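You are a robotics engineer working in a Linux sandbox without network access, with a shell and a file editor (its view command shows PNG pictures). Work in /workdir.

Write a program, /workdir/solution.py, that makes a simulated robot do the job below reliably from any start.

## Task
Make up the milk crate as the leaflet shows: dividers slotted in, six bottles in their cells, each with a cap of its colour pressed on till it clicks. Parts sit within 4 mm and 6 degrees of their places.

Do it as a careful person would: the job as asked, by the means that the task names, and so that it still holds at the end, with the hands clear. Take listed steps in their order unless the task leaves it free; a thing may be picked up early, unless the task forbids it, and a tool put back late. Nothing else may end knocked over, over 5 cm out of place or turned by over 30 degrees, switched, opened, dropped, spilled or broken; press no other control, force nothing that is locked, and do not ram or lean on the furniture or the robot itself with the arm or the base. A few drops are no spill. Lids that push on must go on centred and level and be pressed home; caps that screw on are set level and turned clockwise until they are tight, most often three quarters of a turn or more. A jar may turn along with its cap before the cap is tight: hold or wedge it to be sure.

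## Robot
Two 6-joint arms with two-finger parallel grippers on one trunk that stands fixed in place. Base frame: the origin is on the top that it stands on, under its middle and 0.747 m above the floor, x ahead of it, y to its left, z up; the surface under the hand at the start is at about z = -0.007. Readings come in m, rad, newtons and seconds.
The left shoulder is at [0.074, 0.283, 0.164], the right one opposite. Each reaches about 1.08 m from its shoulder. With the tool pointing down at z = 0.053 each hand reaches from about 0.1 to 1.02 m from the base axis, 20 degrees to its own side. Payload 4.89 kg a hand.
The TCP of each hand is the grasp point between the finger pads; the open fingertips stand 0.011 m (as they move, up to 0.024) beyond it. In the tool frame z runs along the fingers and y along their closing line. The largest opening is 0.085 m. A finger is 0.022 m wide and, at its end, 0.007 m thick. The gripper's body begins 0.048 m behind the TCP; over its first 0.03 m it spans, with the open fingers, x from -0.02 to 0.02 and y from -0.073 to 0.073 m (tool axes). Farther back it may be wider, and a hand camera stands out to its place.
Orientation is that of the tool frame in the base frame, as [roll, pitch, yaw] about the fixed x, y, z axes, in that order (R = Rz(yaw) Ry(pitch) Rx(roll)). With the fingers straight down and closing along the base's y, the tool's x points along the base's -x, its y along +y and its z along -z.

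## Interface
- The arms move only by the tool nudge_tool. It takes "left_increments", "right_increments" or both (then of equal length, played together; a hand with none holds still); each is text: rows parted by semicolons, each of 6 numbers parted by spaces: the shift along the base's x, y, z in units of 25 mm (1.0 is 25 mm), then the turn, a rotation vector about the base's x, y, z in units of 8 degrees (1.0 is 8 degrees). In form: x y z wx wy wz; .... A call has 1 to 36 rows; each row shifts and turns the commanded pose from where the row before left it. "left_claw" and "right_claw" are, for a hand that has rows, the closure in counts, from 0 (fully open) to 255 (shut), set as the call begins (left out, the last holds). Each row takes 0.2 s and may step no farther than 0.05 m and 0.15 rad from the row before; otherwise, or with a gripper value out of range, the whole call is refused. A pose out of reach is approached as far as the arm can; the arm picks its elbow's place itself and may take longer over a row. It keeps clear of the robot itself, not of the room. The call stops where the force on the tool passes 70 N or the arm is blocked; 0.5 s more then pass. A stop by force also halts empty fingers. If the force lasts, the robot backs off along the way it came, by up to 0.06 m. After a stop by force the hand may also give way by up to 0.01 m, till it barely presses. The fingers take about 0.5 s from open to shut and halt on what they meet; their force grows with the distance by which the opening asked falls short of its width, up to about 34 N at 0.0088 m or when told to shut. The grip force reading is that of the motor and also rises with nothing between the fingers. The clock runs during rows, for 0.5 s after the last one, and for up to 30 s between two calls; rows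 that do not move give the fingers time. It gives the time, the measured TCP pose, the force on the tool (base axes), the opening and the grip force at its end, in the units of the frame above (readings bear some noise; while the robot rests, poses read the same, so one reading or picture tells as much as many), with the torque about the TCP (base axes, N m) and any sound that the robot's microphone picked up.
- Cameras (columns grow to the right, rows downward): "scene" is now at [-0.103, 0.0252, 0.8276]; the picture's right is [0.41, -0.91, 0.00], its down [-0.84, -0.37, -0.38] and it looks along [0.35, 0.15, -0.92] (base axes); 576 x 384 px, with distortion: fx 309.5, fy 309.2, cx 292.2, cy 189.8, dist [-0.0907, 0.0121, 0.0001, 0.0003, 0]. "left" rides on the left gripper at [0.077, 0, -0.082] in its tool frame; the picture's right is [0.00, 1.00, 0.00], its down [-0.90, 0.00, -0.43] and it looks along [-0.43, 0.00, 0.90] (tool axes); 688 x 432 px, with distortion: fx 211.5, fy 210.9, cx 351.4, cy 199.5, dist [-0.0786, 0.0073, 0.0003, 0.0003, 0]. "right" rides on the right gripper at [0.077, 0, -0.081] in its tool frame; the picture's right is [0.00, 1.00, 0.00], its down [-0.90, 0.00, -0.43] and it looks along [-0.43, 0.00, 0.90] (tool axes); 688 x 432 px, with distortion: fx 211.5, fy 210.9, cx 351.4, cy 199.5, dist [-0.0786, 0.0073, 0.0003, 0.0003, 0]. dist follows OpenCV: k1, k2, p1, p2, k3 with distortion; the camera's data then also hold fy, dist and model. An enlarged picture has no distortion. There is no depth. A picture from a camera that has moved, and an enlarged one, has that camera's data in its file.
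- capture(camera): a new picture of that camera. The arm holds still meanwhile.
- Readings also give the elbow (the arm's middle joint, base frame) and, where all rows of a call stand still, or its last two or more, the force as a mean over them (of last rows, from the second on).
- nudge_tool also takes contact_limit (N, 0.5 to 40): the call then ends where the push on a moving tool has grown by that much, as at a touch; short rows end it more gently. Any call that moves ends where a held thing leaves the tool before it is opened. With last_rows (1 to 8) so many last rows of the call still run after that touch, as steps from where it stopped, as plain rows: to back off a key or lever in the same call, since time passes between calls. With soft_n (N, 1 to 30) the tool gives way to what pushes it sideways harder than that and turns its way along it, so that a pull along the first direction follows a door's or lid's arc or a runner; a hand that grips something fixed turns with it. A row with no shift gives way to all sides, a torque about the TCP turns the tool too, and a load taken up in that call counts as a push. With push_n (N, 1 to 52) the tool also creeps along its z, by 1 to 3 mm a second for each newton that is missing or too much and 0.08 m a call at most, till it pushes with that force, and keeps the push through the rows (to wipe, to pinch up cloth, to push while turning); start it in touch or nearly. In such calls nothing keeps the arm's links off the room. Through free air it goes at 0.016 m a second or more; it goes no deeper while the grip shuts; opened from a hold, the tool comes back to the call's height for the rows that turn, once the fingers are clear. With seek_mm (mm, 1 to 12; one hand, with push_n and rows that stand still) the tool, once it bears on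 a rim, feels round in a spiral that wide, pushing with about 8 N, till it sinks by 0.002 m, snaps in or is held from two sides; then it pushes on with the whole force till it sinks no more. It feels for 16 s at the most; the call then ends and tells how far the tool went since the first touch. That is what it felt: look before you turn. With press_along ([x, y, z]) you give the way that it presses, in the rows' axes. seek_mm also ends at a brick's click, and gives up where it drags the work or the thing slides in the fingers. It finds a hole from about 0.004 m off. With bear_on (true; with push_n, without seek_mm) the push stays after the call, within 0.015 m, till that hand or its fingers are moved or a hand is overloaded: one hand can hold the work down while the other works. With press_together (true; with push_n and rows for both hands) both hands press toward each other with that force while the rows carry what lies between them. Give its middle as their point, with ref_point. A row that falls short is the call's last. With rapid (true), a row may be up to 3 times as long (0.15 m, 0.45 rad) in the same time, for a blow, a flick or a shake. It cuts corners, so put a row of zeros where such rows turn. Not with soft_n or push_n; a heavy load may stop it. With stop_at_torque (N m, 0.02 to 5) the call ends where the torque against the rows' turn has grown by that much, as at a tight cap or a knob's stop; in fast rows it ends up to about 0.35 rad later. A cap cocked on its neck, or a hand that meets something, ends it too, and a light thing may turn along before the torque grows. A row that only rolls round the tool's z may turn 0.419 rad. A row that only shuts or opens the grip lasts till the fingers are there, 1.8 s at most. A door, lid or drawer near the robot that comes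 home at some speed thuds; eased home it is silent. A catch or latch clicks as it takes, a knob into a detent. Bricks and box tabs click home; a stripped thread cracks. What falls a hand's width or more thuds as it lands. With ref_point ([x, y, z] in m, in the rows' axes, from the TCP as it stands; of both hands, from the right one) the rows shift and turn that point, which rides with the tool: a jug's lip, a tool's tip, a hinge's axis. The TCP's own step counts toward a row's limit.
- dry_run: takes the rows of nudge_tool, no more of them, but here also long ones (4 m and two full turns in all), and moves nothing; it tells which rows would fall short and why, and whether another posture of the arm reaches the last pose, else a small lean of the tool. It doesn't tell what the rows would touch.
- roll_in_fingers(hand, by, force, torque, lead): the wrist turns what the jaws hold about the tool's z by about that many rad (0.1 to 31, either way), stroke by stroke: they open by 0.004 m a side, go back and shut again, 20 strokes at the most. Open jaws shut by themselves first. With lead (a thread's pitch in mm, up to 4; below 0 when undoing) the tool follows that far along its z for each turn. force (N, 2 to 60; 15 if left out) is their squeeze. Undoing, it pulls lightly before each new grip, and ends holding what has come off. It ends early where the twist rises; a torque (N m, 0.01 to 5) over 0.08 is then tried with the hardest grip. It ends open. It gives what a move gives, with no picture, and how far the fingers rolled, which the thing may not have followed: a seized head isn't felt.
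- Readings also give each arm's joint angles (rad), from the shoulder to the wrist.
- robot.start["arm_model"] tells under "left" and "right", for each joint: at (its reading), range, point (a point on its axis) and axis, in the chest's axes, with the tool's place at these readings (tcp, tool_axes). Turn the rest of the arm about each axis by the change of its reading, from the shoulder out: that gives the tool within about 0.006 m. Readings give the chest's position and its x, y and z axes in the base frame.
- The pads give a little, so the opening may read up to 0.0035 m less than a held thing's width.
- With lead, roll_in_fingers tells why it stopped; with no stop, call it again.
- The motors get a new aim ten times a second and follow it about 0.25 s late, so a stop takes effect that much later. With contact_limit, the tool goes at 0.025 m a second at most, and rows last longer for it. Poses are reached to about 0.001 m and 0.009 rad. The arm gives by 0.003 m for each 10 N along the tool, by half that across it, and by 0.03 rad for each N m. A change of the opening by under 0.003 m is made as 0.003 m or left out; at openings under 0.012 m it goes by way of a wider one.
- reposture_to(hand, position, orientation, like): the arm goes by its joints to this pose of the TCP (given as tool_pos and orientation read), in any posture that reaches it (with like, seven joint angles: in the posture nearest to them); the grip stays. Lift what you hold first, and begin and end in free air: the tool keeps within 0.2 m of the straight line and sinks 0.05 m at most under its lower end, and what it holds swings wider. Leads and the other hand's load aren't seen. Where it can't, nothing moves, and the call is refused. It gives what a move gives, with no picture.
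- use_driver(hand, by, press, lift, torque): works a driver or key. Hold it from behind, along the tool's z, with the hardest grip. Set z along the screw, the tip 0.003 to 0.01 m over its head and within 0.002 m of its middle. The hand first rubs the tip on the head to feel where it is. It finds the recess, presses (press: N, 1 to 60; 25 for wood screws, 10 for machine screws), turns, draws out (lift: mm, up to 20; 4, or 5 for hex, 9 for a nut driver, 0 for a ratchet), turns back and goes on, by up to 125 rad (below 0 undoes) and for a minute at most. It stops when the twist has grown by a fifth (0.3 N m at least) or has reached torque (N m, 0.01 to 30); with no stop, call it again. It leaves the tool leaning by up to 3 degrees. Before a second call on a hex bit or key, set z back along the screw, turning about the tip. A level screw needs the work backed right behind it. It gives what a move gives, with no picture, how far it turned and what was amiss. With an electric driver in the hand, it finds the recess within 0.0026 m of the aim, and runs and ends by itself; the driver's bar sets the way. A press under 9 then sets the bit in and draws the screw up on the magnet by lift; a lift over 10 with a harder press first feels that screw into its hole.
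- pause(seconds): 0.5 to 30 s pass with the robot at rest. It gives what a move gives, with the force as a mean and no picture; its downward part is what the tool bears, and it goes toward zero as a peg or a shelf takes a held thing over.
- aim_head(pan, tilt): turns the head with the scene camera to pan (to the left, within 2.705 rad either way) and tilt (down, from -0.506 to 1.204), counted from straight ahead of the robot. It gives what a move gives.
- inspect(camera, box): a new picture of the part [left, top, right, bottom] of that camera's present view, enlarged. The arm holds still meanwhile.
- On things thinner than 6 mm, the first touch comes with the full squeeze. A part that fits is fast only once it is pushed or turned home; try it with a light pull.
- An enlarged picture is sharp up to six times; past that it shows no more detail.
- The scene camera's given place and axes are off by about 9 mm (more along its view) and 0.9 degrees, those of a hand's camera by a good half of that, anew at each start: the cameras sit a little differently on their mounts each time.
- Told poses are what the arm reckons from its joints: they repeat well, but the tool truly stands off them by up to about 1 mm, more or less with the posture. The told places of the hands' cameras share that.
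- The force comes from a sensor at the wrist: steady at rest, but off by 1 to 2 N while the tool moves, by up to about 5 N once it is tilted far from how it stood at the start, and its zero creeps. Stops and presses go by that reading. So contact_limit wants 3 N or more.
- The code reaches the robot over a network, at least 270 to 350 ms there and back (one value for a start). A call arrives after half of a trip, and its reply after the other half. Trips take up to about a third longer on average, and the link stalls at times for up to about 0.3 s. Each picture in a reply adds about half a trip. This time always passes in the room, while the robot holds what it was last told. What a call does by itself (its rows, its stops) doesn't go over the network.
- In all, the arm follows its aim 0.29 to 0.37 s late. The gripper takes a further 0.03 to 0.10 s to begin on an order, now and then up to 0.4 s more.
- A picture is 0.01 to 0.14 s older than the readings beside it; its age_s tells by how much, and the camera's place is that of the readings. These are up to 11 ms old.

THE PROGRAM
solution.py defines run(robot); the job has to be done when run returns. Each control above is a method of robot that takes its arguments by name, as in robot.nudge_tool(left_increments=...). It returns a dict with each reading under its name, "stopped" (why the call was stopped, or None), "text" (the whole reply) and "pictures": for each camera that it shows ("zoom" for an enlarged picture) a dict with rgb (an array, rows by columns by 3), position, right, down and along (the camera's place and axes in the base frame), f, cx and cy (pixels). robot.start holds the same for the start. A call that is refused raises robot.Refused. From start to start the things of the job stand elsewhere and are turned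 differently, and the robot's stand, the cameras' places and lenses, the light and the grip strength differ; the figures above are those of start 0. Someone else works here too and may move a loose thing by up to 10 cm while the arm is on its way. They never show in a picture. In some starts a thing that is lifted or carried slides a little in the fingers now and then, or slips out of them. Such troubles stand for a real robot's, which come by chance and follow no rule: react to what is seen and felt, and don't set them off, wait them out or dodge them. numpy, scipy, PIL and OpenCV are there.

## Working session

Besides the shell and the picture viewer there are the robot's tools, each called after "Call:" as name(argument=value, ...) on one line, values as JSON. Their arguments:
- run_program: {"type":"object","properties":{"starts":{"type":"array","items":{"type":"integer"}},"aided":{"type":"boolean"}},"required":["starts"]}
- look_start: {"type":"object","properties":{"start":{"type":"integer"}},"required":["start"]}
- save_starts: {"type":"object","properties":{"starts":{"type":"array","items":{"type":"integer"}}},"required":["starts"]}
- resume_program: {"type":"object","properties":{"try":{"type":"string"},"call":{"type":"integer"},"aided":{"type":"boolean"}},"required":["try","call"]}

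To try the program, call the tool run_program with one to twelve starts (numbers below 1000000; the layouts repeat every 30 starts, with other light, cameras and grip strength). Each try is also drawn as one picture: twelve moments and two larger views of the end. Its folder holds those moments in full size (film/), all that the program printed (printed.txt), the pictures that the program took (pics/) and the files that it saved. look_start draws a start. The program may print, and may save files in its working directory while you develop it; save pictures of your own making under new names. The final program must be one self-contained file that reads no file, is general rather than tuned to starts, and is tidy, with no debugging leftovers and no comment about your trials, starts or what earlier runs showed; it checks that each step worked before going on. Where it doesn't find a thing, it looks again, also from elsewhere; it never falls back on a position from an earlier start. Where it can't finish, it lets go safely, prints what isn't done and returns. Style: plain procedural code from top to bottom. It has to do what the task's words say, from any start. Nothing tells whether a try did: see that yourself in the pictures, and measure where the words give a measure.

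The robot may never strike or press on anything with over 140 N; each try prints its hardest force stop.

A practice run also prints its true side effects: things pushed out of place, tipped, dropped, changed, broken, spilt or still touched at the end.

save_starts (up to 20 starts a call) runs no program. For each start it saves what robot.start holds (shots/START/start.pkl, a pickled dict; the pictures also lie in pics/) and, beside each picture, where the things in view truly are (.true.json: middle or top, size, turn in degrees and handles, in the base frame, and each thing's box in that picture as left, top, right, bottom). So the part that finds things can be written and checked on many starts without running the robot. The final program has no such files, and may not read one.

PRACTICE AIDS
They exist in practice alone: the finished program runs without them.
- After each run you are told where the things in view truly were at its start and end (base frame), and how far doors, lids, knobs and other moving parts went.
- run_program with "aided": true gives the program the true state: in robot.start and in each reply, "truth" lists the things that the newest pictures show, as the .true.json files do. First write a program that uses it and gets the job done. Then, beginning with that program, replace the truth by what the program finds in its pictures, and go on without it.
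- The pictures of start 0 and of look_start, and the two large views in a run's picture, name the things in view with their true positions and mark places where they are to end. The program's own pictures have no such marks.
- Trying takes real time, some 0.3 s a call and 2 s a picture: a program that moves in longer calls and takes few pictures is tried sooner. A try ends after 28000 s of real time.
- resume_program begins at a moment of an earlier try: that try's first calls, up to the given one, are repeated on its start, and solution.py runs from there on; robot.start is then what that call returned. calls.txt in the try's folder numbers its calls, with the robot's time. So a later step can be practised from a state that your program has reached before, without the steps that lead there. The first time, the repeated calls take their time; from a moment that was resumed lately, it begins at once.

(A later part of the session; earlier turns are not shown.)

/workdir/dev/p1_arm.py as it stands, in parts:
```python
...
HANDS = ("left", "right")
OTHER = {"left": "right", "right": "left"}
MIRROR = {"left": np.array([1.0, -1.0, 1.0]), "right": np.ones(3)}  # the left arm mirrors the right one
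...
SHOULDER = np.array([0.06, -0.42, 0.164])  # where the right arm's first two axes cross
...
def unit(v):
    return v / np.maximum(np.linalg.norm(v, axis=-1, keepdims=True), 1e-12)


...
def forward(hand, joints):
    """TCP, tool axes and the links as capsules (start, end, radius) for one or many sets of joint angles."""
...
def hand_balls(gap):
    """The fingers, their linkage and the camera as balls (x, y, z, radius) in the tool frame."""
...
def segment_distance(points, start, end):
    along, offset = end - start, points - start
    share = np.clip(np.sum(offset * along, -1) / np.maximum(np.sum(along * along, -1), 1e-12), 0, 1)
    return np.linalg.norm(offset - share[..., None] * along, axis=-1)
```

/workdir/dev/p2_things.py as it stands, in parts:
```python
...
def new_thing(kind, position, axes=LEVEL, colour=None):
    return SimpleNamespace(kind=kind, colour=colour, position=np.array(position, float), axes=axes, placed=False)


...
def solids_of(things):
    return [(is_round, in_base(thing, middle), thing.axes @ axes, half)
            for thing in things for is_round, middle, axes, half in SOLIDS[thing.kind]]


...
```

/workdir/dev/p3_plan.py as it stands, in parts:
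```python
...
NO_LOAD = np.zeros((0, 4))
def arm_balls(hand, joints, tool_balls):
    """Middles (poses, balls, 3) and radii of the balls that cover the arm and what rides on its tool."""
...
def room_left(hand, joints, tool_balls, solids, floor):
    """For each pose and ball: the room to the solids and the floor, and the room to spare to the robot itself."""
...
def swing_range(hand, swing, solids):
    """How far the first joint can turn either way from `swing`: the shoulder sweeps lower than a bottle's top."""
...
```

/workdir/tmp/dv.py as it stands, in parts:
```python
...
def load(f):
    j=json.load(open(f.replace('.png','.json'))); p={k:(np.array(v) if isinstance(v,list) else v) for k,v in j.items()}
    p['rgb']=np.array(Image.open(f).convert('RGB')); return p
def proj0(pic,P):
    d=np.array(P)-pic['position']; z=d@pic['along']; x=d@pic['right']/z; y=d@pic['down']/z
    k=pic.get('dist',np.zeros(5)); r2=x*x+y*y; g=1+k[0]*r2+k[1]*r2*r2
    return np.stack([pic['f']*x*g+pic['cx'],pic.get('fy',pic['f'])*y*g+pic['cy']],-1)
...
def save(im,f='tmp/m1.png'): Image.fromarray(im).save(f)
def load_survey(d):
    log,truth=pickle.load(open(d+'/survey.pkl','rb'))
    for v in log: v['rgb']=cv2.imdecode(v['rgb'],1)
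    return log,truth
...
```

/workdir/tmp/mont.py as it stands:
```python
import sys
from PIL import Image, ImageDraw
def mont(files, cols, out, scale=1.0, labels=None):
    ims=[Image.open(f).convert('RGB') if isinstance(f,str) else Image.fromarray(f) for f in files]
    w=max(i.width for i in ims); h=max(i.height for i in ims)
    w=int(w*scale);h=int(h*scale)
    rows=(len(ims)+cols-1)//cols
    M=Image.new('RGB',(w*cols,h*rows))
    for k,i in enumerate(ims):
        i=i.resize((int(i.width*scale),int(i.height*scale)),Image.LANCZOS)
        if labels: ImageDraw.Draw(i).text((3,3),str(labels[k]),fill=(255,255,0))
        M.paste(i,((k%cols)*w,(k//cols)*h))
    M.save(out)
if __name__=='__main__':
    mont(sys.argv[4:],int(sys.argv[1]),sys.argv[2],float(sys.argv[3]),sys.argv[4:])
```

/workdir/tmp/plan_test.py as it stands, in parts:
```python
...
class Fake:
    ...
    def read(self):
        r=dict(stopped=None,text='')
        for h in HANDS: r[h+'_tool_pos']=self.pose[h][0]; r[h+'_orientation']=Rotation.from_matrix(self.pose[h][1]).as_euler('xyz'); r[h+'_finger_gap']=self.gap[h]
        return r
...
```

Call:
run_program(starts=[0,3,5,7,8,9,10,11,14,16], aided=true)

```text
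start 0: the program ran to its end; ended at 131 s after 82 calls; force stops 0; side effects: dairy short1 is still touched; picture: runs/012_start0/film.png
truly, at the start (base frame, m): milk crate middle [0.395, 0.071, 0.026], turned -86.0 degrees; long divider middle [0.49, -0.156, 0.038], turned -92.0 degrees; short divider middle [0.4, -0.153, 0.038], turned -92.0 degrees; short divider middle [0.445, -0.154, 0.038], turned -92.0 degrees; whole milk bottle middle [0.401, 0.381, 0.066], turned -32.0 degrees; whole milk bottle middle [0.234, -0.042, 0.066], turned -14.0 degrees; semi-skimmed milk bottle middle [0.411, 0.273, 0.066], turned -160.0 degrees; semi-skimmed milk bottle middle [0.165, 0.49, 0.066], turned 68.0 degrees; skimmed milk bottle middle [0.355, 0.501, 0.066], turned 163.0 degrees; blue bottle cap middle [0.174, 0.195, 0.0], turned -27.0 degrees; blue bottle cap middle [0.256, 0.158, 0.0], turned -173.0 degrees; green bottle cap middle [0.436, -0.279, 0.0], turned -30.0 degrees; green bottle cap middle [0.135, -0.122, 0.0], turned 75.0 degrees; red bottle cap middle [0.232, -0.181, 0.0], turned -94.0 degrees; red bottle cap middle [0.319, -0.243, 0.0], turned 157.0 degrees; divider rack middle [0.445, -0.154, 0.005], turned -92.0 degrees
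truly, at the end (base frame, m): milk crate middle [0.396, 0.071, 0.026], turned -86.0 degrees; long divider middle [0.396, 0.07, 0.038], turned -86.0 degrees; short divider middle [0.4, -0.153, 0.038], turned -92.0 degrees; short divider middle [0.395, 0.102, 0.148], turned 4.0 degrees; whole milk bottle middle [0.401, 0.381, 0.066], turned -32.0 degrees; whole milk bottle middle [0.234, -0.042, 0.066], turned -14.0 degrees; semi-skimmed milk bottle middle [0.411, 0.273, 0.066], turned -160.0 degrees; semi-skimmed milk bottle middle [0.165, 0.49, 0.066], turned 68.0 degrees; skimmed milk bottle middle [0.355, 0.501, 0.066], turned 163.0 degrees; skimmed milk bottle middle [0.228, 0.405, 0.066], turned 131.0 degrees; blue bottle cap middle [0.174, 0.195, 0.0], turned -27.0 degrees; blue bottle cap middle [0.256, 0.158, 0.0], turned -173.0 degrees; green bottle cap middle [0.436, -0.279, 0.0], turned -30.0 degrees; green bottle cap middle [0.135, -0.122, 0.0], turned 75.0 degrees; red bottle cap middle [0.232, -0.181, 0.0], turned -94.0 degrees; red bottle cap middle [0.319, -0.243, 0.0], turned 157.0 degrees

start 3: the program ran to its end; ended at 126 s after 83 calls; force stops 0; side effects: dairy short0 is still touched; picture: runs/012_start3/film.png
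truly, at the start (base frame, m): milk crate middle [0.248, 0.038, 0.025], turned 93.0 degrees; long divider middle [0.436, -0.188, 0.037], turned -75.0 degrees; short divider middle [0.349, -0.211, 0.037], turned -75.0 degrees; short divider middle [0.393, -0.2, 0.037], turned -75.0 degrees; whole milk bottle middle [0.267, 0.367, 0.065], turned 8.0 degrees; whole milk bottle middle [0.409, 0.091, 0.065], turned -154.0 degrees; semi-skimmed milk bottle middle [0.064, 0.15, 0.065], turned 166.0 degrees; semi-skimmed milk bottle middle [0.428, 0.401, 0.065], turned 113.0 degrees; skimmed milk bottle middle [0.282, 0.242, 0.065], turned -44.0 degrees; skimmed milk bottle middle [0.378, 0.279, 0.065], turned -129.0 degrees; blue bottle cap middle [0.27, -0.227, -0.001], turned -40.0 degrees; blue bottle cap middle [0.309, -0.417, -0.001], turned -159.0 degrees; green bottle cap middle [0.167, -0.236, -0.001], turned 2.0 degrees; green bottle cap middle [0.315, -0.338, -0.001], turned 85.0 degrees; red bottle cap middle [0.457, -0.055, -0.001], turned -174.0 degrees; red bottle cap middle [0.163, -0.139, -0.001], turned 97.0 degrees
truly, at the end (base frame, m): milk crate middle [0.249, 0.038, 0.025], turned 93.0 degrees; long divider middle [0.249, 0.039, 0.037], turned -87.0 degrees; short divider middle [0.251, 0.008, 0.147], turned 3.0 degrees; short divider middle [0.393, -0.2, 0.037], turned -75.0 degrees; whole milk bottle middle [0.267, 0.367, 0.065], turned 8.0 degrees; whole milk bottle middle [0.409, 0.091, 0.065], turned -154.0 degrees; semi-skimmed milk bottle middle [0.064, 0.15, 0.065], turned 166.0 degrees; semi-skimmed milk bottle middle [0.428, 0.401, 0.065], turned 113.0 degrees; skimmed milk bottle middle [0.282, 0.242, 0.065], turned -44.0 degrees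; skimmed milk bottle middle [0.378, 0.279, 0.065], turned -129.0 degrees; blue bottle cap middle [0.27, -0.227, -0.001], turned -40.0 degrees; blue bottle cap middle [0.309, -0.417, -0.001], turned -159.0 degrees; green bottle cap middle [0.167, -0.236, -0.001], turned 2.0 degrees; green bottle cap middle [0.315, -0.338, -0.001], turned 85.0 degrees; red bottle cap middle [0.457, -0.055, -0.001], turned -174.0 degrees; red bottle cap middle [0.163, -0.139, -0.001], turned 97.0 degrees

start 5: the program ran to its end; ended at 121 s after 82 calls; force stops 0; side effects: dairy short1 is still touched; picture: runs/012_start5/film.png
truly, at the start (base frame, m): milk crate middle [0.325, -0.039, 0.033], turned -83.0 degrees; long divider middle [0.525, -0.21, 0.045], turned -80.0 degrees; short divider middle [0.436, -0.226, 0.045], turned -80.0 degrees; short divider middle [0.481, -0.218, 0.045], turned -80.0 degrees; whole milk bottle middle [0.238, 0.164, 0.073], turned 153.0 degrees; whole milk bottle middle [0.126, 0.145, 0.073], turned -66.0 degrees; semi-skimmed milk bottle middle [0.235, 0.371, 0.073], turned -133.0 degrees; semi-skimmed milk bottle middle [0.431, 0.147, 0.073], turned 112.0 degrees; skimmed milk bottle middle [0.148, 0.016, 0.073], turned 37.0 degrees; skimmed milk bottle middle [0.174, 0.252, 0.073], turned -98.0 degrees; blue bottle cap middle [0.312, -0.288, 0.007], turned -86.0 degrees; blue bottle cap middle [0.293, -0.222, 0.007], turned -178.0 degrees; green bottle cap middle [0.356, -0.197, 0.007], turned -67.0 degrees; green bottle cap middle [0.463, -0.38, 0.007], turned 92.0 degrees; red bottle cap middle [0.142, -0.082, 0.007], turned -43.0 degrees; red bottle cap middle [0.102, -0.257, 0.007], turned -110.0 degrees
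truly, at the end (base frame, m): milk crate middle [0.328, -0.038, 0.033], turned -84.0 degrees; long divider middle [0.328, -0.039, 0.045], turned -84.0 degrees; short divider middle [0.437, -0.226, 0.045], turned -80.0 degrees; short divider middle [0.325, -0.007, 0.154], turned 6.0 degrees; whole milk bottle middle [0.238, 0.164, 0.073], turned 153.0 degrees; whole milk bottle middle [0.126, 0.145, 0.073], turned -66.0 degrees; semi-skimmed milk bottle middle [0.235, 0.371, 0.073], turned -133.0 degrees; semi-skimmed milk bottle middle [0.431, 0.147, 0.073], turned 112.0 degrees; skimmed milk bottle middle [0.148, 0.016, 0.073], turned 37.0 degrees; skimmed milk bottle middle [0.174, 0.252, 0.073], turned -98.0 degrees; blue bottle cap middle [0.312, -0.288, 0.007], turned -86.0 degrees; blue bottle cap middle [0.293, -0.222, 0.007], turned -178.0 degrees; green bottle cap middle [0.356, -0.197, 0.007], turned -67.0 degrees; green bottle cap middle [0.463, -0.38, 0.007], turned 92.0 degrees; red bottle cap middle [0.142, -0.082, 0.007], turned -43.0 degrees; red bottle cap middle [0.102, -0.257, 0.007], turned -110.0 degrees

start 7: the program ran to its end; ended at 136 s after 83 calls; force stops 0; side effects: dairy short1 is still touched; picture: runs/012_start7/film.png
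truly, at the start (base frame, m): milk crate middle [0.246, -0.028, 0.031], turned -170.0 degrees; long divider middle [0.463, -0.289, 0.043], turned -96.0 degrees; short divider middle [0.373, -0.279, 0.043], turned -96.0 degrees; short divider middle [0.418, -0.284, 0.043], turned -96.0 degrees; whole milk bottle middle [0.324, 0.175, 0.071], turned 95.0 degrees; whole milk bottle middle [0.122, 0.106, 0.071], turned 128.0 degrees; semi-skimmed milk bottle middle [0.255, 0.263, 0.071], turned -105.0 degrees; semi-skimmed milk bottle middle [0.435, 0.1, 0.071], turned 154.0 degrees; skimmed milk bottle middle [0.437, -0.057, 0.071], turned -113.0 degrees; skimmed milk bottle middle [0.136, 0.215, 0.071], turned -48.0 degrees; blue bottle cap middle [0.379, -0.442, 0.005], turned 94.0 degrees; green bottle cap middle [0.289, -0.467, 0.005], turned -174.0 degrees; green bottle cap middle [0.4, -0.143, 0.005], turned 115.0 degrees; red bottle cap middle [0.279, -0.265, 0.005], turned 167.0 degrees; red bottle cap middle [0.322, -0.15, 0.005], turned -172.0 degrees; leaflet middle [0.612, -0.1, 0.131], turned -88.0 degrees
truly, at the end (base frame, m): milk crate middle [0.246, -0.029, 0.031], turned -170.0 degrees; long divider middle [0.246, -0.029, 0.043], turned 10.0 degrees; short divider middle [0.373, -0.279, 0.043], turned -96.0 degrees; short divider middle [0.276, -0.023, 0.153], turned -80.0 degrees; whole milk bottle middle [0.324, 0.175, 0.071], turned 95.0 degrees; whole milk bottle middle [0.122, 0.106, 0.071], turned 128.0 degrees; semi-skimmed milk bottle middle [0.255, 0.263, 0.071], turned -105.0 degrees; semi-skimmed milk bottle middle [0.435, 0.1, 0.071], turned 154.0 degrees; skimmed milk bottle middle [0.437, -0.057, 0.071], turned -113.0 degrees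; skimmed milk bottle middle [0.136, 0.215, 0.071], turned -48.0 degrees; blue bottle cap middle [0.379, -0.442, 0.005], turned 94.0 degrees; blue bottle cap middle [0.182, -0.485, 0.005], turned -80.0 degrees; green bottle cap middle [0.289, -0.467, 0.005], turned -174.0 degrees; green bottle cap middle [0.4, -0.143, 0.005], turned 115.0 degrees; red bottle cap middle [0.279, -0.265, 0.005], turned 167.0 degrees; red bottle cap middle [0.322, -0.15, 0.005], turned -172.0 degrees

start 8: the program ran to its end; ended at 132 s after 83 calls; force stops 0; side effects: dairy short1 is still touched; dairy bottle4 is still touched; picture: runs/012_start8/film.png
truly, at the start (base frame, m): milk crate middle [0.327, -0.049, 0.024], turned -66.0 degrees; long divider middle [0.506, -0.232, 0.036], turned -69.0 degrees; short divider middle [0.422, -0.264, 0.036], turned -69.0 degrees; short divider middle [0.464, -0.248, 0.036], turned -69.0 degrees; whole milk bottle middle [0.218, 0.305, 0.064], turned -7.0 degrees; whole milk bottle middle [0.141, -0.099, 0.064], turned 53.0 degrees; semi-skimmed milk bottle middle [0.379, 0.161, 0.064], turned -13.0 degrees; semi-skimmed milk bottle middle [0.243, 0.14, 0.064], turned 169.0 degrees; skimmed milk bottle middle [0.156, 0.309, 0.064], turned -85.0 degrees; skimmed milk bottle middle [0.043, 0.14, 0.064], turned -108.0 degrees; blue bottle cap middle [0.636, -0.299, -0.002], turned 171.0 degrees; blue bottle cap middle [0.283, -0.285, -0.002], turned -1.0 degrees; green bottle cap middle [0.398, -0.398, -0.002], turned -173.0 degrees; green bottle cap middle [0.334, -0.447, -0.002], turned 122.0 degrees; red bottle cap middle [0.479, -0.015, -0.002], turned -119.0 degrees; red bottle cap middle [0.195, -0.315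, -0.002], turned 83.0 degrees
truly, at the end (base frame, m): milk crate middle [0.328, -0.049, 0.024], turned -66.0 degrees; long divider middle [0.328, -0.049, 0.036], turned -67.0 degrees; short divider middle [0.422, -0.264, 0.036], turned -69.0 degrees; short divider middle [0.316, -0.021, 0.146], turned 24.0 degrees; whole milk bottle middle [0.218, 0.305, 0.064], turned -7.0 degrees; whole milk bottle middle [0.141, -0.099, 0.064], turned 53.0 degrees; semi-skimmed milk bottle middle [0.379, 0.161, 0.064], turned -13.0 degrees; semi-skimmed milk bottle middle [0.243, 0.14, 0.064], turned 169.0 degrees; skimmed milk bottle middle [0.162, 0.312, 0.066], turned -86.0 degrees; skimmed milk bottle middle [0.043, 0.14, 0.064], turned -108.0 degrees; blue bottle cap middle [0.636, -0.299, -0.002], turned 171.0 degrees; blue bottle cap middle [0.283, -0.285, -0.002], turned -1.0 degrees; green bottle cap middle [0.398, -0.398, -0.002], turned -173.0 degrees; green bottle cap middle [0.334, -0.447, -0.002], turned 122.0 degrees; red bottle cap middle [0.479, -0.015, -0.002], turned -119.0 degrees; red bottle cap middle [0.195, -0.315, -0.002], turned 83.0 degrees

start 9: the program ran to its end; ended at 88 s after 60 calls; force stops 0; side effects: dairy long is still touched; picture: runs/012_start9/film.png
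truly, at the start (base frame, m): milk crate middle [0.188, -0.066, 0.025], turned -77.0 degrees; long divider middle [0.487, -0.317, 0.037], turned -86.0 degrees; short divider middle [0.397, -0.324, 0.037], turned -86.0 degrees; short divider middle [0.442, -0.321, 0.037], turned -86.0 degrees; whole milk bottle middle [0.351, 0.265, 0.065], turned -79.0 degrees; whole milk bottle middle [0.434, 0.024, 0.065], turned -65.0 degrees; semi-skimmed milk bottle middle [0.178, 0.332, 0.065], turned -101.0 degrees; semi-skimmed milk bottle middle [0.114, 0.115, 0.065], turned -159.0 degrees; skimmed milk bottle middle [0.463, 0.286, 0.065], turned 125.0 degrees; skimmed milk bottle middle [0.387, 0.143, 0.065], turned -26.0 degrees; blue bottle cap middle [0.596, -0.252, -0.001], turned -96.0 degrees; blue bottle cap middle [0.349, -0.197, -0.001], turned 93.0 degrees; green bottle cap middle [0.281, -0.414, -0.001], turned -54.0 degrees; green bottle cap middle [0.161, -0.265, -0.001], turned 163.0 degrees; red bottle cap middle [0.326, 0.006, -0.001], turned 107.0 degrees; red bottle cap middle [0.267, -0.229, -0.001], turned 151.0 degrees
truly, at the end (base frame, m): milk crate middle [0.191, -0.072, 0.025], turned -77.0 degrees; long divider middle [0.192, -0.073, 0.149], turned -77.0 degrees; short divider middle [0.397, -0.324, 0.037], turned -86.0 degrees; short divider middle [0.442, -0.321, 0.037], turned -86.0 degrees; whole milk bottle middle [0.351, 0.265, 0.065], turned -79.0 degrees; whole milk bottle middle [0.434, 0.024, 0.065], turned -65.0 degrees; semi-skimmed milk bottle middle [0.178, 0.332, 0.065], turned -101.0 degrees; semi-skimmed milk bottle middle [0.114, 0.115, 0.065], turned -159.0 degrees; skimmed milk bottle middle [0.463, 0.286, 0.065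], turned 125.0 degrees; skimmed milk bottle middle [0.387, 0.143, 0.065], turned -26.0 degrees; blue bottle cap middle [0.596, -0.252, -0.001], turned -96.0 degrees; blue bottle cap middle [0.349, -0.197, -0.001], turned 93.0 degrees; green bottle cap middle [0.281, -0.414, -0.001], turned -54.0 degrees; green bottle cap middle [0.161, -0.265, -0.001], turned 163.0 degrees; red bottle cap middle [0.326, 0.006, -0.001], turned 107.0 degrees; red bottle cap middle [0.267, -0.229, -0.001], turned 151.0 degrees

start 10: the program ran to its end; ended at 131 s after 82 calls; force stops 0; side effects: dairy short1 is still touched; picture: runs/012_start10/film.png
truly, at the start (base frame, m): milk crate middle [0.367, 0.088, 0.027], turned 39.0 degrees; long divider middle [0.449, -0.186, 0.039], turned -94.0 degrees; short divider middle [0.359, -0.18, 0.039], turned -94.0 degrees; short divider middle [0.404, -0.183, 0.039], turned -94.0 degrees; whole milk bottle middle [0.166, 0.131, 0.067], turned 25.0 degrees; semi-skimmed milk bottle middle [0.305, 0.277, 0.067], turned 63.0 degrees; semi-skimmed milk bottle middle [0.447, 0.537, 0.067], turned 25.0 degrees; skimmed milk bottle middle [0.334, 0.369, 0.067], turned 77.0 degrees; skimmed milk bottle middle [0.512, 0.345, 0.067], turned -60.0 degrees; blue bottle cap middle [0.203, -0.312, 0.001], turned 1.0 degrees; blue bottle cap middle [0.073, 0.082, 0.001], turned -148.0 degrees; green bottle cap middle [0.162, -0.155, 0.001], turned 21.0 degrees; green bottle cap middle [0.077, -0.214, 0.001], turned -26.0 degrees; red bottle cap middle [0.246, -0.237, 0.001], turned -34.0 degrees; red bottle cap middle [0.181, -0.053, 0.001], turned -48.0 degrees; leaflet middle [0.609, 0.061, 0.126], turned -97.0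 degrees
truly, at the end (base frame, m): milk crate middle [0.367, 0.088, 0.027], turned 39.0 degrees; long divider middle [0.367, 0.089, 0.039], turned -141.0 degrees; short divider middle [0.359, -0.18, 0.039], turned -94.0 degrees; short divider middle [0.343, 0.069, 0.148], turned -51.0 degrees; whole milk bottle middle [0.248, 0.417, 0.067], turned -20.0 degrees; whole milk bottle middle [0.166, 0.131, 0.067], turned 25.0 degrees; semi-skimmed milk bottle middle [0.305, 0.277, 0.067], turned 63.0 degrees; semi-skimmed milk bottle middle [0.447, 0.537, 0.067], turned 25.0 degrees; skimmed milk bottle middle [0.334, 0.369, 0.067], turned 77.0 degrees; skimmed milk bottle middle [0.512, 0.345, 0.067], turned -60.0 degrees; blue bottle cap middle [0.203, -0.312, 0.001], turned 1.0 degrees; blue bottle cap middle [0.073, 0.082, 0.001], turned -148.0 degrees; green bottle cap middle [0.162, -0.155, 0.001], turned 21.0 degrees; green bottle cap middle [0.077, -0.214, 0.001], turned -26.0 degrees; red bottle cap middle [0.246, -0.237, 0.001], turned -34.0 degrees; red bottle cap middle [0.181, -0.053, 0.001], turned -48.0 degrees

start 11: the program ran to its end; ended at 129 s after 82 calls; force stops 0; side effects: dairy short1 is still touched; picture: runs/012_start11/film.png
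truly, at the start (base frame, m): milk crate middle [0.319, -0.023, 0.025], turned -69.0 degrees; long divider middle [0.434, -0.265, 0.037], turned -104.0 degrees; short divider middle [0.347, -0.243, 0.037], turned -104.0 degrees; short divider middle [0.39, -0.254, 0.037], turned -104.0 degrees; whole milk bottle middle [0.421, 0.173, 0.065], turned -111.0 degrees; whole milk bottle middle [0.438, 0.284, 0.065], turned 174.0 degrees; semi-skimmed milk bottle middle [0.248, 0.189, 0.065], turned -54.0 degrees; semi-skimmed milk bottle middle [0.215, 0.315, 0.065], turned -27.0 degrees; skimmed milk bottle middle [0.1, 0.035, 0.065], turned 111.0 degrees; skimmed milk bottle middle [0.051, 0.119, 0.065], turned 64.0 degrees; blue bottle cap middle [0.167, -0.063, -0.001], turned 36.0 degrees; blue bottle cap middle [0.471, -0.099, -0.001], turned -115.0 degrees; green bottle cap middle [0.229, -0.196, -0.001], turned 132.0 degrees; green bottle cap middle [0.268, -0.298, -0.001], turned 115.0 degrees; red bottle cap middle [0.459, 0.012, -0.001], turned 80.0 degrees; leaflet middle [0.614, 0.013, 0.125], turned -85.0 degrees
truly, at the end (base frame, m): milk crate middle [0.32, -0.022, 0.025], turned -69.0 degrees; long divider middle [0.32, -0.022, 0.037], turned -69.0 degrees; short divider middle [0.347, -0.243, 0.037], turned -104.0 degrees; short divider middle [0.308, 0.007, 0.146], turned 21.0 degrees; whole milk bottle middle [0.421, 0.173, 0.065], turned -111.0 degrees; whole milk bottle middle [0.438, 0.284, 0.065], turned 174.0 degrees; semi-skimmed milk bottle middle [0.248, 0.189, 0.065], turned -54.0 degrees; semi-skimmed milk bottle middle [0.215, 0.315, 0.065], turned -27.0 degrees; skimmed milk bottle middle [0.1, 0.035, 0.065], turned 111.0 degrees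; skimmed milk bottle middle [0.051, 0.119, 0.065], turned 64.0 degrees; blue bottle cap middle [0.167, -0.063, -0.001], turned 36.0 degrees; blue bottle cap middle [0.471, -0.099, -0.001], turned -115.0 degrees; green bottle cap middle [0.229, -0.196, -0.001], turned 132.0 degrees; green bottle cap middle [0.268, -0.298, -0.001], turned 115.0 degrees; red bottle cap middle [0.303, -0.442, -0.001], turned 57.0 degrees; red bottle cap middle [0.459, 0.012, -0.001], turned 80.0 degrees

start 14: the program ran to its end; ended at 147 s after 97 calls; force stops 0; side effects: dairy short0 is still touched; picture: runs/012_start14/film.png
truly, at the start (base frame, m): milk crate middle [0.327, 0.053, 0.023], turned -100.0 degrees; long divider middle [0.411, -0.205, 0.035], turned -119.0 degrees; short divider middle [0.332, -0.162, 0.035], turned -119.0 degrees; short divider middle [0.372, -0.184, 0.035], turned -119.0 degrees; whole milk bottle middle [0.156, 0.276, 0.063], turned 129.0 degrees; whole milk bottle middle [0.579, 0.308, 0.063], turned 112.0 degrees; semi-skimmed milk bottle middle [0.243, 0.354, 0.063], turned 10.0 degrees; semi-skimmed milk bottle middle [0.439, 0.499, 0.063], turned -43.0 degrees; skimmed milk bottle middle [0.304, 0.494, 0.063], turned 138.0 degrees; skimmed milk bottle middle [0.417, 0.273, 0.063], turned 127.0 degrees; blue bottle cap middle [0.418, -0.349, -0.003], turned -43.0 degrees; blue bottle cap middle [0.437, -0.011, -0.003], turned -157.0 degrees; green bottle cap middle [0.162, -0.22, -0.003], turned 63.0 degrees; green bottle cap middle [0.163, -0.301, -0.003], turned 2.0 degrees; red bottle cap middle [0.18, 0.1, -0.003], turned -48.0 degrees; red bottle cap middle [0.235, -0.088, -0.003], turned -174.0 degrees
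truly, at the end (base frame, m): milk crate middle [0.33, 0.054, 0.023], turned -101.0 degrees; long divider middle [0.33, 0.053, 0.035], turned -100.0 degrees; short divider middle [0.336, 0.085, 0.145], turned -11.0 degrees; short divider middle [0.372, -0.184, 0.035], turned -119.0 degrees; whole milk bottle middle [0.156, 0.276, 0.063], turned 129.0 degrees; whole milk bottle middle [0.579, 0.308, 0.063], turned 112.0 degrees; semi-skimmed milk bottle middle [0.243, 0.354, 0.063], turned 10.0 degrees; semi-skimmed milk bottle middle [0.439, 0.499, 0.063], turned -43.0 degrees; skimmed milk bottle middle [0.304, 0.494, 0.063], turned 138.0 degrees; skimmed milk bottle middle [0.417, 0.273, 0.063], turned 127.0 degrees; blue bottle cap middle [0.418, -0.349, -0.003], turned -43.0 degrees; blue bottle cap middle [0.437, -0.011, -0.003], turned -157.0 degrees; green bottle cap middle [0.162, -0.22, -0.003], turned 63.0 degrees; green bottle cap middle [0.163, -0.301, -0.003], turned 2.0 degrees; red bottle cap middle [0.18, 0.1, -0.003], turned -48.0 degrees; red bottle cap middle [0.235, -0.088, -0.003], turned -174.0 degrees

start 16: the program ran to its end; ended at 135 s after 83 calls; force stops 0; side effects: dairy short1 is still touched; picture: runs/012_start16/film.png
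truly, at the start (base frame, m): milk crate middle [0.324, -0.145, 0.028], turned -173.0 degrees; long divider middle [0.431, -0.332, 0.04], turned -83.0 degrees; short divider middle [0.342, -0.343, 0.04], turned -83.0 degrees; short divider middle [0.386, -0.337, 0.04], turned -83.0 degrees; whole milk bottle middle [0.35, 0.005, 0.068], turned -69.0 degrees; whole milk bottle middle [0.218, 0.337, 0.068], turned 87.0 degrees; semi-skimmed milk bottle middle [0.248, 0.149, 0.068], turned -92.0 degrees; semi-skimmed milk bottle middle [0.354, 0.164, 0.068], turned 161.0 degrees; skimmed milk bottle middle [0.032, 0.154, 0.068], turned 101.0 degrees; skimmed milk bottle middle [0.224, 0.045, 0.068], turned 84.0 degrees; blue bottle cap middle [0.085, -0.089, 0.002], turned 51.0 degrees; blue bottle cap middle [0.223, -0.295, 0.002], turned -13.0 degrees; green bottle cap middle [0.371, -0.471, 0.002], turned 30.0 degrees; green bottle cap middle [0.075, -0.305, 0.002], turned 63.0 degrees; red bottle cap middle [0.269, -0.399, 0.002], turned -6.0 degrees; red bottle cap middle [0.086, -0.195, 0.002], turned 13.0 degrees
truly, at the end (base frame, m): milk crate middle [0.325, -0.145, 0.028], turned -173.0 degrees; long divider middle [0.324, -0.145, 0.04], turned 7.0 degrees; short divider middle [0.343, -0.343, 0.04], turned -83.0 degrees; short divider middle [0.355, -0.141, 0.149], turned -83.0 degrees; whole milk bottle middle [0.35, 0.005, 0.068], turned -69.0 degrees; whole milk bottle middle [0.218, 0.337, 0.068], turned 87.0 degrees; semi-skimmed milk bottle middle [0.248, 0.149, 0.068], turned -92.0 degrees; semi-skimmed milk bottle middle [0.354, 0.164, 0.068], turned 161.0 degrees; skimmed milk bottle middle [0.032, 0.154, 0.068], turned 101.0 degrees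; skimmed milk bottle middle [0.224, 0.045, 0.068], turned 84.0 degrees; blue bottle cap middle [0.085, -0.089, 0.002], turned 51.0 degrees; blue bottle cap middle [0.223, -0.295, 0.002], turned -13.0 degrees; green bottle cap middle [0.371, -0.471, 0.002], turned 30.0 degrees; green bottle cap middle [0.075, -0.305, 0.002], turned 63.0 degrees; red bottle cap middle [0.269, -0.399, 0.002], turned -6.0 degrees; red bottle cap middle [0.086, -0.195, 0.002], turned 13.0 degrees
```

```bash
cd /workdir && for s in 0 9; do echo == $s; grep -v '^$' runs/012_start$s/printed.txt | cut -c1-220 | sed 's/the force on the tool changed by as much as was asked[^[]*/touch /' | head -32; done;  for s in 3 5 7 8 10 11 14 16; do echo == $s; grep -E 'stop|MOVED|LOST|SLIP|bad' runs/012_start$s/printed.txt | sed 's/the force on the tool changed by as much as was asked[^[]*/touch /' | cut -c1-150 | head -5; done
```

```text
== 0
  18.9 --- long divider None right 0.0 [ 0.49  -0.156  0.001]
  35.3 lifted  [ 0.4  0.4 -0.2] tilt 0 gap 0.0039 F [-1.  -0.7 -0.4] [ 0.11 -0.15  0.  ]
  38.4 over  [-0.1  0.3 -0.1] tilt 0 gap 0.0039 F [-0.7 -0.7 -0.9] [ 0.1  -0.11  0.01]
  42.8 near  [ 0.2  0.1 -0.2] tilt 0 gap 0.0039 F [-0.4  0.  -0.7] [ 0.01 -0.06  0.  ]
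  42.8 err [ 0.1  0.1 -0.2] [ 0.002  -0.0003 -0.    ]
  49.8 stop stopped in row 23 (right hand): touch [0.0003 0.0003 0.0043] [-0.9 -0.6  0.2]
  53.2 placed [0. 0. 0.]
  55.4 --- short divider None right 0.0 [ 0.445 -0.154  0.001]
  70.2 lifted  [ 1.4 -0.4  0.2] tilt 0 gap 0.0039 F [-0.4  0.  -1. ] [-0.01 -0.06 -0.01]
  74.5 over  [ 0.6  0.5 -0.7] tilt 0 gap 0.0039 F [-0.2 -0.9 -0.9] [ 0.13 -0.04  0.  ]
  78.9 near  [ 1.3  0.3 -0.8] tilt 0 gap 0.0039 F [ 0.   0.2 -0.6] [-0.04 -0.01  0.01]
  78.9 err [0.  0.2 0.2] [0.0034 0.0023 0.0032]
  84.4 stop stopped in row 17 (right hand): touch [0.     0.0002 0.0316] [-0.1 -0.6  1.4]
  87.2 over  [ 1.4  0.3 -0.6] tilt 0 gap 0.0039 F [-0.6 -1.  -0.3] [ 0.14 -0.09 -0.01]
  90.4 near  [1.2 0.5 0.9] tilt 0 gap 0.0039 F [-0.3 -0.1  0. ] [ 0.   -0.06  0.01]
  90.4 err [-0.4  0.2  0.9] [0.0054 0.0024 0.0032]
  95.4 stop stopped in row 17 (right hand): touch [-0.0005  0.0003  0.0318] [-1.  -0.6  0.7]
  98.0 over  [1.3 0.1 0.2] tilt 0 gap 0.0039 F [-0.3 -0.5 -0.1] [ 0.07 -0.06  0.  ]
 101.4 near  [ 1.4  0.2 -0.3] tilt 0 gap 0.0039 F [ 0.3 -0.8 -0.4] [0.11 0.04 0.01]
 101.4 err [ 0.  -0.5 -0.3] [0.0054 0.0024 0.0032]
 106.2 stop stopped in row 17 (right hand): touch [ 0.     -0.0001  0.0315] [-0.4 -0.1  0.2]
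 108.8 over  [ 1.8 -0.6 -0.4] tilt 0 gap 0.0039 F [ 0.1 -0.1 -0.6] [0.01 0.01 0.  ]
 112.1 near  [ 0.6  0.5 -0.4] tilt 0 gap 0.0039 F [-0.6 -0.6 -0.1] [ 0.08 -0.09  0.  ]
 112.1 err [ 0.1 -0.5  0.6] [0.0054 0.0024 0.0032]
 116.9 stop stopped in row 17 (right hand): touch [ 0.0006 -0.0004  0.0316] [-0.5  0.   1.2]
 119.5 over  [0.6 0.2 0.5] tilt 0 gap 0.0039 F [-0.2 -0.4 -0.3] [ 0.06 -0.04 -0.01]
 122.8 near  [ 1.1 -0.2 -0.5] tilt 0 gap 0.0039 F [-0.3 -0.3 -0.4] [ 0.03 -0.05  0.01]
 122.8 err [0.1 0.1 0.5] [0.0054 0.0024 0.0032]
 127.7 stop stopped in row 17 (right hand): touch [0.0002 0.0003 0.0318] [-0.1  0.2  0.9]
 130.4 cannot insert
== 9
  18.3 --- long divider None right 0.0 [ 0.487 -0.317  0.   ]
  34.5 lifted  [-0.5 -0.1 -0.5] tilt 0 gap 0.0041 F [-0.1  0.4 -0.6] [-0.07 -0.03  0.  ]
  38.1 over  [-0.2  0.2  0.2] tilt 0 gap 0.0041 F [-0.2 -0.2 -0.4] [ 0.01 -0.05  0.01]
  42.3 near  [-0.3 -0.1 -0.1] tilt 0 gap 0.0041 F [-0.2  0.3 -0.1] [-0.07 -0.03  0.02]
  42.3 err [ 0.2  0.3 -0.1] [ 0.0011  0.0039 -0.0017]
  46.6 stop stopped in row 10 (right hand): touch [0.0003 0.0006 0.0588] [-0.5 -0.2 -0.3]
  48.8 over SLIP [-0.9 -0.3 -0.3] tilt 4 gap 0.0041 F [ 0.   0.  -0.7] [-0.02 -0.03 -0.01]
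  52.0 near SLIP [-1.5 -0.3 -0.5] tilt 3 gap 0.0041 F [ 0.1 -0.2 -0.6] [0.   0.01 0.  ]
  52.0 err [-0.5  0.2 -0.5] [ 0.0016  0.002  -0.0037]
  55.6 stop stopped in row 11 (right hand): touch [0.0001 0.0006 0.055 ] [ 0.5  0.1 -0.9]
  57.7 over SLIP [-1.6  0.2 -1.1] tilt 6 gap 0.0041 F [-0.3  0.  -0.7] [-0.01 -0.07  0.  ]
  60.8 near SLIP [-1.4 -0.1 -1.5] tilt 6 gap 0.0041 F [ 0.1  0.  -0.1] [-0.02  0.01  0.03]
  60.8 err [ 0.1 -0.1  0.5] [-0.0004  0.0016 -0.0037]
  65.0 stop stopped in row 14 (right hand): touch [ 0.0005 -0.0001  0.0447] [ 0.4 -0.6 -1.4]
  67.4 MOVED crate None [ 0.19  -0.067 -0.008] [ 0.191 -0.071 -0.008] 0 0.0
  67.4 over SLIP [-3.3 -0.3 -1.2] tilt 12 gap 0.0041 F [-0.3 -0.5 -0.6] [ 0.06 -0.06  0.  ]
  70.6 near SLIP [-3.4 -0.1 -1.5] tilt 12 gap 0.0041 F [ 0.5  0.  -0.7] [0.   0.07 0.01]
  70.6 err [-0.5  0.4 -0.3] [ 0.0004 -0.0016 -0.0017]
  74.8 stop stopped in row 14 (right hand): touch [0.0002 0.0005 0.0424] [-0.2  0.1 -0.2]
  77.1 over SLIP [-3.8 -0.4 -1.3] tilt 14 gap 0.0041 F [ 0.2 -0.2 -0.3] [ 0.    0.01 -0.01]
  80.2 near SLIP [-3.8 -0.4 -2.3] tilt 14 gap 0.0041 F [-0.6  0.1  0.4] [-0.02 -0.09  0.03]
  80.2 err [0.  0.5 0. ] [ 0.0004 -0.0016 -0.0017]
  84.9 stop stopped in row 17 (right hand): touch [0.0004 0.0004 0.0335] [ 0.3  0.2 -0.8]
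  87.4 cannot insert
== 3
  50.2 stop stopped in row 23 (left hand): touch [-0.0004 -0.0006  0.005 ] [0.1 0.2 0.7]
  82.8 stop stopped in row 17 (left hand): touch [ 0.0003 -0.0006  0.0315] [ 0.4 -0.2  1.1]
  93.1 stop stopped in row 17 (left hand): touch [0.0004 0.0002 0.0313] [ 0.1 -0.2  1.4]
 103.3 stop stopped in row 17 (left hand): touch [ 0.     -0.0004  0.0313] [-0.2  0.1  1.2]
 113.5 stop stopped in row 17 (left hand): touch [-0.0004 -0.0001  0.0314] [0.2 0.1 1.2]
== 5
  46.3 stop stopped in row 23 (right hand): touch [0.0005 0.001  0.0044] [0.4 0.  1.4]
  78.6 stop stopped in row 17 (right hand): touch [0.0008 0.0003 0.0315] [-0.7 -0.7  0.8]
  88.6 stop stopped in row 17 (right hand): touch [0.0007 0.0011 0.0315] [ 0.3 -1.2  1.5]
  98.7 stop stopped in row 17 (right hand): touch [0.0005 0.001  0.0314] [-0.4 -0.7  0.7]
 108.7 stop stopped in row 17 (right hand): touch [0.0012 0.001  0.0316] [-0.2 -0.1  1.6]
== 7
  52.3 stop stopped in row 23 (right hand): touch [0.0004 0.0003 0.0047] [ 0.1 -0.4  1. ]
  89.8 stop stopped in row 17 (right hand): touch [-0.      0.0007  0.0314] [-0.3 -0.6  1.5]
 100.5 stop stopped in row 17 (right hand): touch [-0.0001  0.0006  0.0316] [-0.1 -0.5  1. ]
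 111.3 stop stopped in row 17 (right hand): touch [-0.0001  0.0004  0.0316] [0.  0.3 1.3]
 122.0 stop stopped in row 17 (right hand): touch [0.0001 0.0003 0.0316] [-0.2 -0.5  1.8]
== 8
  40.2 MOVED bottle red [ 0.156  0.309 -0.009] [ 0.162  0.312 -0.007] 5 0.0
  51.3 stop stopped in row 23 (right hand): touch [0.0003 0.0001 0.0045] [-0.1  0.   0.6]
  86.2 stop stopped in row 17 (right hand): touch [0.0002 0.0006 0.0308] [-0.2  0.4  1.2]
  96.9 stop stopped in row 17 (right hand): touch [ 0.     -0.0002  0.0308] [0.3 0.4 1.3]
 107.5 stop stopped in row 17 (right hand): touch [-0.     -0.0002  0.0307] [0.2 0.1 2.1]
== 10
  50.3 stop stopped in row 23 (right hand): touch [0.0003 0.0001 0.004 ] [-0.7  0.1  1.6]
  84.3 stop stopped in row 18 (right hand): touch [0.0001 0.0002 0.0307] [-0.5  0.4  0.8]
  95.4 stop stopped in row 17 (right hand): touch [ 0.0002 -0.0001  0.0306] [ 0.6 -0.3  0.8]
 106.4 stop stopped in row 17 (right hand): touch [0.0004 0.0004 0.0307] [0.4 0.1 0.8]
 117.1 stop stopped in row 17 (right hand): touch [-0.0002  0.0004  0.0308] [-0.1 -0.4  1.2]
== 11
  48.7 stop stopped in row 23 (right hand): touch [0.0002 0.0003 0.0041] [ 0.4 -1.   0.7]
  83.8 stop stopped in row 17 (right hand): touch [0.0004 0.0005 0.0313] [-0.1 -0.3  1.4]
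  94.3 stop stopped in row 17 (right hand): touch [0.0004 0.0006 0.0311] [ 0.8 -1.1  1.4]
 105.1 stop stopped in row 17 (right hand): touch [0.0005 0.0003 0.0312] [ 0.1 -1.3  1.5]
 115.7 stop stopped in row 17 (right hand): touch [0.0008 0.0006 0.0313] [ 0.3 -0.3  0.9]
== 14
  49.0 stop stopped in row 9 (left hand): touch [ 0.0006 -0.0002  0.0624] [-0.1  0.1 -0.4]
  57.4 stop stopped in row 9 (left hand): touch [0.0004 0.0002 0.0611] [ 0.3 -0.3  0.3]
  68.6 stop stopped in row 23 (left hand): touch [0.     0.0002 0.0061] [ 0.7  0.4 -1. ]
 102.1 stop stopped in row 17 (left hand): touch [ 0.0002 -0.      0.0314] [0.  0.4 1.6]
 112.5 stop stopped in row 17 (left hand): touch [0.0001 0.0001 0.0312] [-0.1  0.2  0.9]
== 16
  55.4 stop stopped in row 23 (right hand): touch [0.0011 0.0002 0.0042] [-0.3  0.3  0.6]
  89.3 stop stopped in row 18 (right hand): touch [0.0007 0.0003 0.0304] [0.1 0.5 0.9]
  99.9 stop stopped in row 17 (right hand): touch [0.0007 0.0005 0.0307] [0.5 0.4 1. ]
 110.4 stop stopped in row 17 (right hand): touch [0.0002 0.0002 0.0306] [-0.2  0.4  1.1]
 121.3 stop stopped in row 17 (right hand): touch [0.0007 0.0001 0.0307] [ 0.  -0.1  0.8]
```

```bash
cd /workdir && cat >> tmp/dv.py <<'E'
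def load_log(d):
    log=pickle.load(open(d+'/log.pkl','rb'))
    for v in log: v['rgb']=cv2.imdecode(v['rgb'],1)
    return log
def parts(*n):
    for k in n: exec(open(glob.glob(f'/workdir/dev/p{k}_*.py')[0]).read(),globals())
SURVEYS=[d for d in sorted(glob.glob('/workdir/runs/00[89]_start*')+glob.glob('/workdir/runs/010_start*'),key=lambda d:int(d.split('start')[1])) if os.path.exists(d+'/survey.pkl')]
E
cat > tmp/a.py <<'E'
exec(open('tmp/dv.py').read()); parts(0,1,2,3)
log=load_log('runs/012_start8')
S=solids_of([new_thing('bottle',[0.156,0.309,-0.009])])
for v in log[:12]:
    q=v['joints']['left']; print(v['tag'],v['t'],q,room_left('left',q,NO_LOAD,S,-1)[0][0,:6],[t['centre'] for t in v['truth'] if t['name'].startswith('skim')])
print(swing_range('left',log[0]['joints']['left'][0],S))
E
python3 tmp/a.py
```

```text
A 9.3 [ 0.3928 -0.1998  1.63    1.1805  1.5712  0.0005] [0.0588 0.057  0.0663 0.0849 0.0845 0.1052] [[0.156, 0.309, 0.064], [0.043, 0.14, 0.064]]
A 9.3 [ 0.3928 -0.1998  1.63    1.1805  1.5712  0.0005] [0.0588 0.057  0.0663 0.0849 0.0845 0.1052] [[0.156, 0.309, 0.064], [0.043, 0.14, 0.064]]
A 9.3 [ 0.3928 -0.1998  1.63    1.1805  1.5712  0.0005] [0.0588 0.057  0.0663 0.0849 0.0845 0.1052] [[0.156, 0.309, 0.064], [0.043, 0.14, 0.064]]
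in 14.6 [ 0.3928 -0.1998  1.63    1.1805  1.5712  0.0005] [0.0588 0.057  0.0663 0.0849 0.0845 0.1052] [[0.156, 0.309, 0.064], [0.043, 0.14, 0.064]]
mid 18.9 [ 0.3928 -0.1998  1.63    1.1805  1.5712  0.0005] [0.0588 0.057  0.0663 0.0849 0.0845 0.1052] [[0.156, 0.309, 0.064], [0.043, 0.14, 0.064]]
lookout 22.7 [ 0.3928 -0.1998  1.63    1.1805  1.5712  0.0005] [0.0588 0.057  0.0663 0.0849 0.0845 0.1052] [[0.156, 0.309, 0.064], [0.043, 0.14, 0.064]]
hover 24.7 [ 0.3928 -0.1998  1.63    1.1805  1.5712  0.0005] [0.0588 0.057  0.0663 0.0849 0.0845 0.1052] [[0.156, 0.309, 0.064], [0.043, 0.14, 0.064]]
hover 24.7 [ 0.3928 -0.1998  1.63    1.1805  1.5712  0.0005] [0.0588 0.057  0.0663 0.0849 0.0845 0.1052] [[0.156, 0.309, 0.064], [0.043, 0.14, 0.064]]
lifted 35.1 [ 0.3928 -0.1998  1.63    1.1805  1.5712  0.0005] [0.0588 0.057  0.0663 0.0849 0.0845 0.1052] [[0.156, 0.309, 0.064], [0.043, 0.14, 0.064]]
over 40.2 [-0.0979 -0.4504  1.7502  1.2998  1.5697 -0.0002] [0.042  0.0205 0.012  0.0196 0.0237 0.0586] [[0.162, 0.312, 0.066], [0.043, 0.14, 0.064]]
over 40.2 [-0.0979 -0.4504  1.7502  1.2998  1.5697 -0.0002] [0.042  0.0205 0.012  0.0196 0.0237 0.0586] [[0.162, 0.312, 0.066], [0.043, 0.14, 0.064]]
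near 44.6 [-0.0979 -0.4504  1.7502  1.2998  1.5697 -0.0002] [0.042  0.0205 0.012  0.0196 0.0237 0.0586] [[0.162, 0.312, 0.066], [0.043, 0.14, 0.064]]
(np.float64(-0.09724412058827324), np.float64(4.962755879411727))
```

View /workdir/runs/012_start8/film.png

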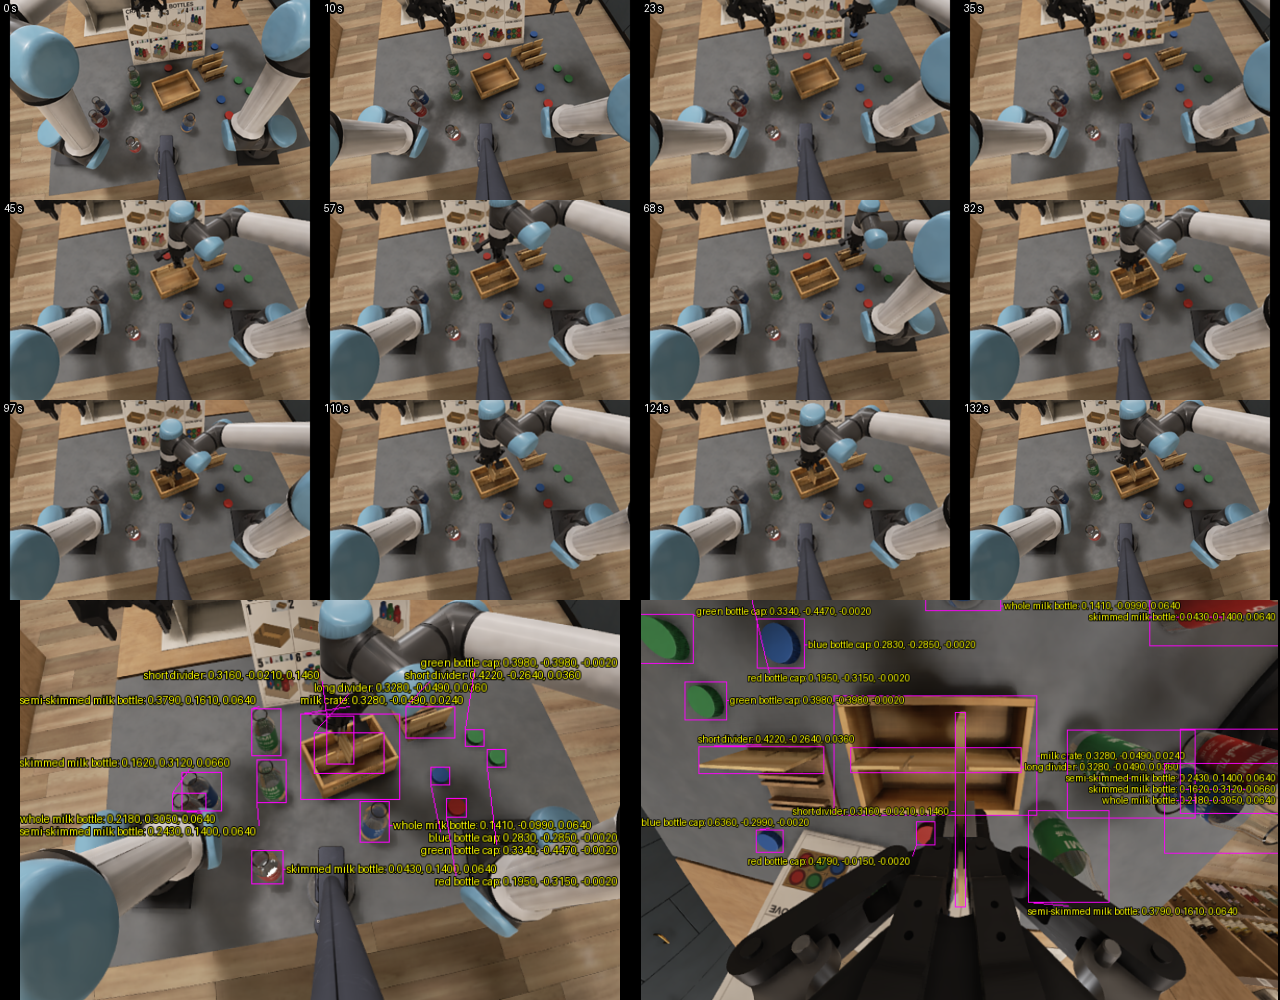

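```bash
cd /workdir && cat > tmp/a.py <<'E'
__name__='x'
exec(open('tmp/probe_fit.py').read())
im=np.full((640,1600,3),255,np.uint8)
S=2000
for h,what,gap,q,qo,why,k in bad:
    if what=='mast': continue
    g=h if what=='own' else OTHER[h]; qq=q if what=='own' else qo
    links=forward(g,qq)[2]; sh=links[1]; side=unit(sh[1]-sh[0]); up=unit(links[2][1]-links[2][0]); fw=np.cross(side,up)*MIRROR[g][1]
    hb=hand_balls(gap); m,rr,_=arm_balls(h,q,hb); m=m[0][-len(hb):]; rr=rr[-len(hb):]
    d=segment_distance(m,sh[0],sh[1])-rr; i=d.argmin()
    if d[i]>0.1: continue
    o=m[i]-SHOULDER*MIRROR[g]; s,u,f=o@side,o@up,o@fw
    r=np.hypot(u,f); u,f=np.array([u,f])*(r-rr[i])/r
    col=(255,0,0) if hb[i,2]>-0.015 else (0,0,255)
    if 0.07<s<0.18: cv2.circle(im,(int(320+f*S),int(320-u*S)),2,col,-1)
    cv2.circle(im,(int(800+s*S),int(320-(r-rr[i])*S*np.sign(f))),2,col if what=='own' else (0,160,0),-1)
cv2.circle(im,(320,320),120,(0,0,0),1);cv2.circle(im,(320,320),160,(150,150,150),1)
cv2.circle(im,(800+316,320),120,(0,0,0),1); cv2.rectangle(im,(800,200),(1116,440),(0,0,0),1)
ims=[]
log,truth=load_survey('runs/008_start4')
for v in [v for v in log if (v['camera'],v['tag']) in (('right','out'),('left','in'),('right','A'))]:
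    I=cv2.resize(v['rgb'],None,fx=2,fy=2,interpolation=cv2.INTER_CUBIC)
    for g in HANDS:
        for a,b,r in forward(g,v['joints'][g])[2][:3]:
            for t in np.linspace(0,1,4):
                c=a+t*(b-a); n=unit(c-v['position']); e1=unit(np.cross(n,[1,.1,0])); e2=np.cross(n,e1); an=np.linspace(0,6.28,30)[:,None]
                if n@v['along']>0.4: cv2.polylines(I,[np.int32(2*proj0(v,c+r*(np.cos(an)*e1+np.sin(an)*e2)))],True,(255,255,0),1)
    ims.append(I[0:400,300:833] if v['tag']=='out' else I[0:400,230:763] if v['tag']=='in' else I[250:650,843:])
save(np.r_[im[80:560,:1599],np.concatenate(ims,1)])
E
python3 tmp/a.py
```

```text
(no output)
```

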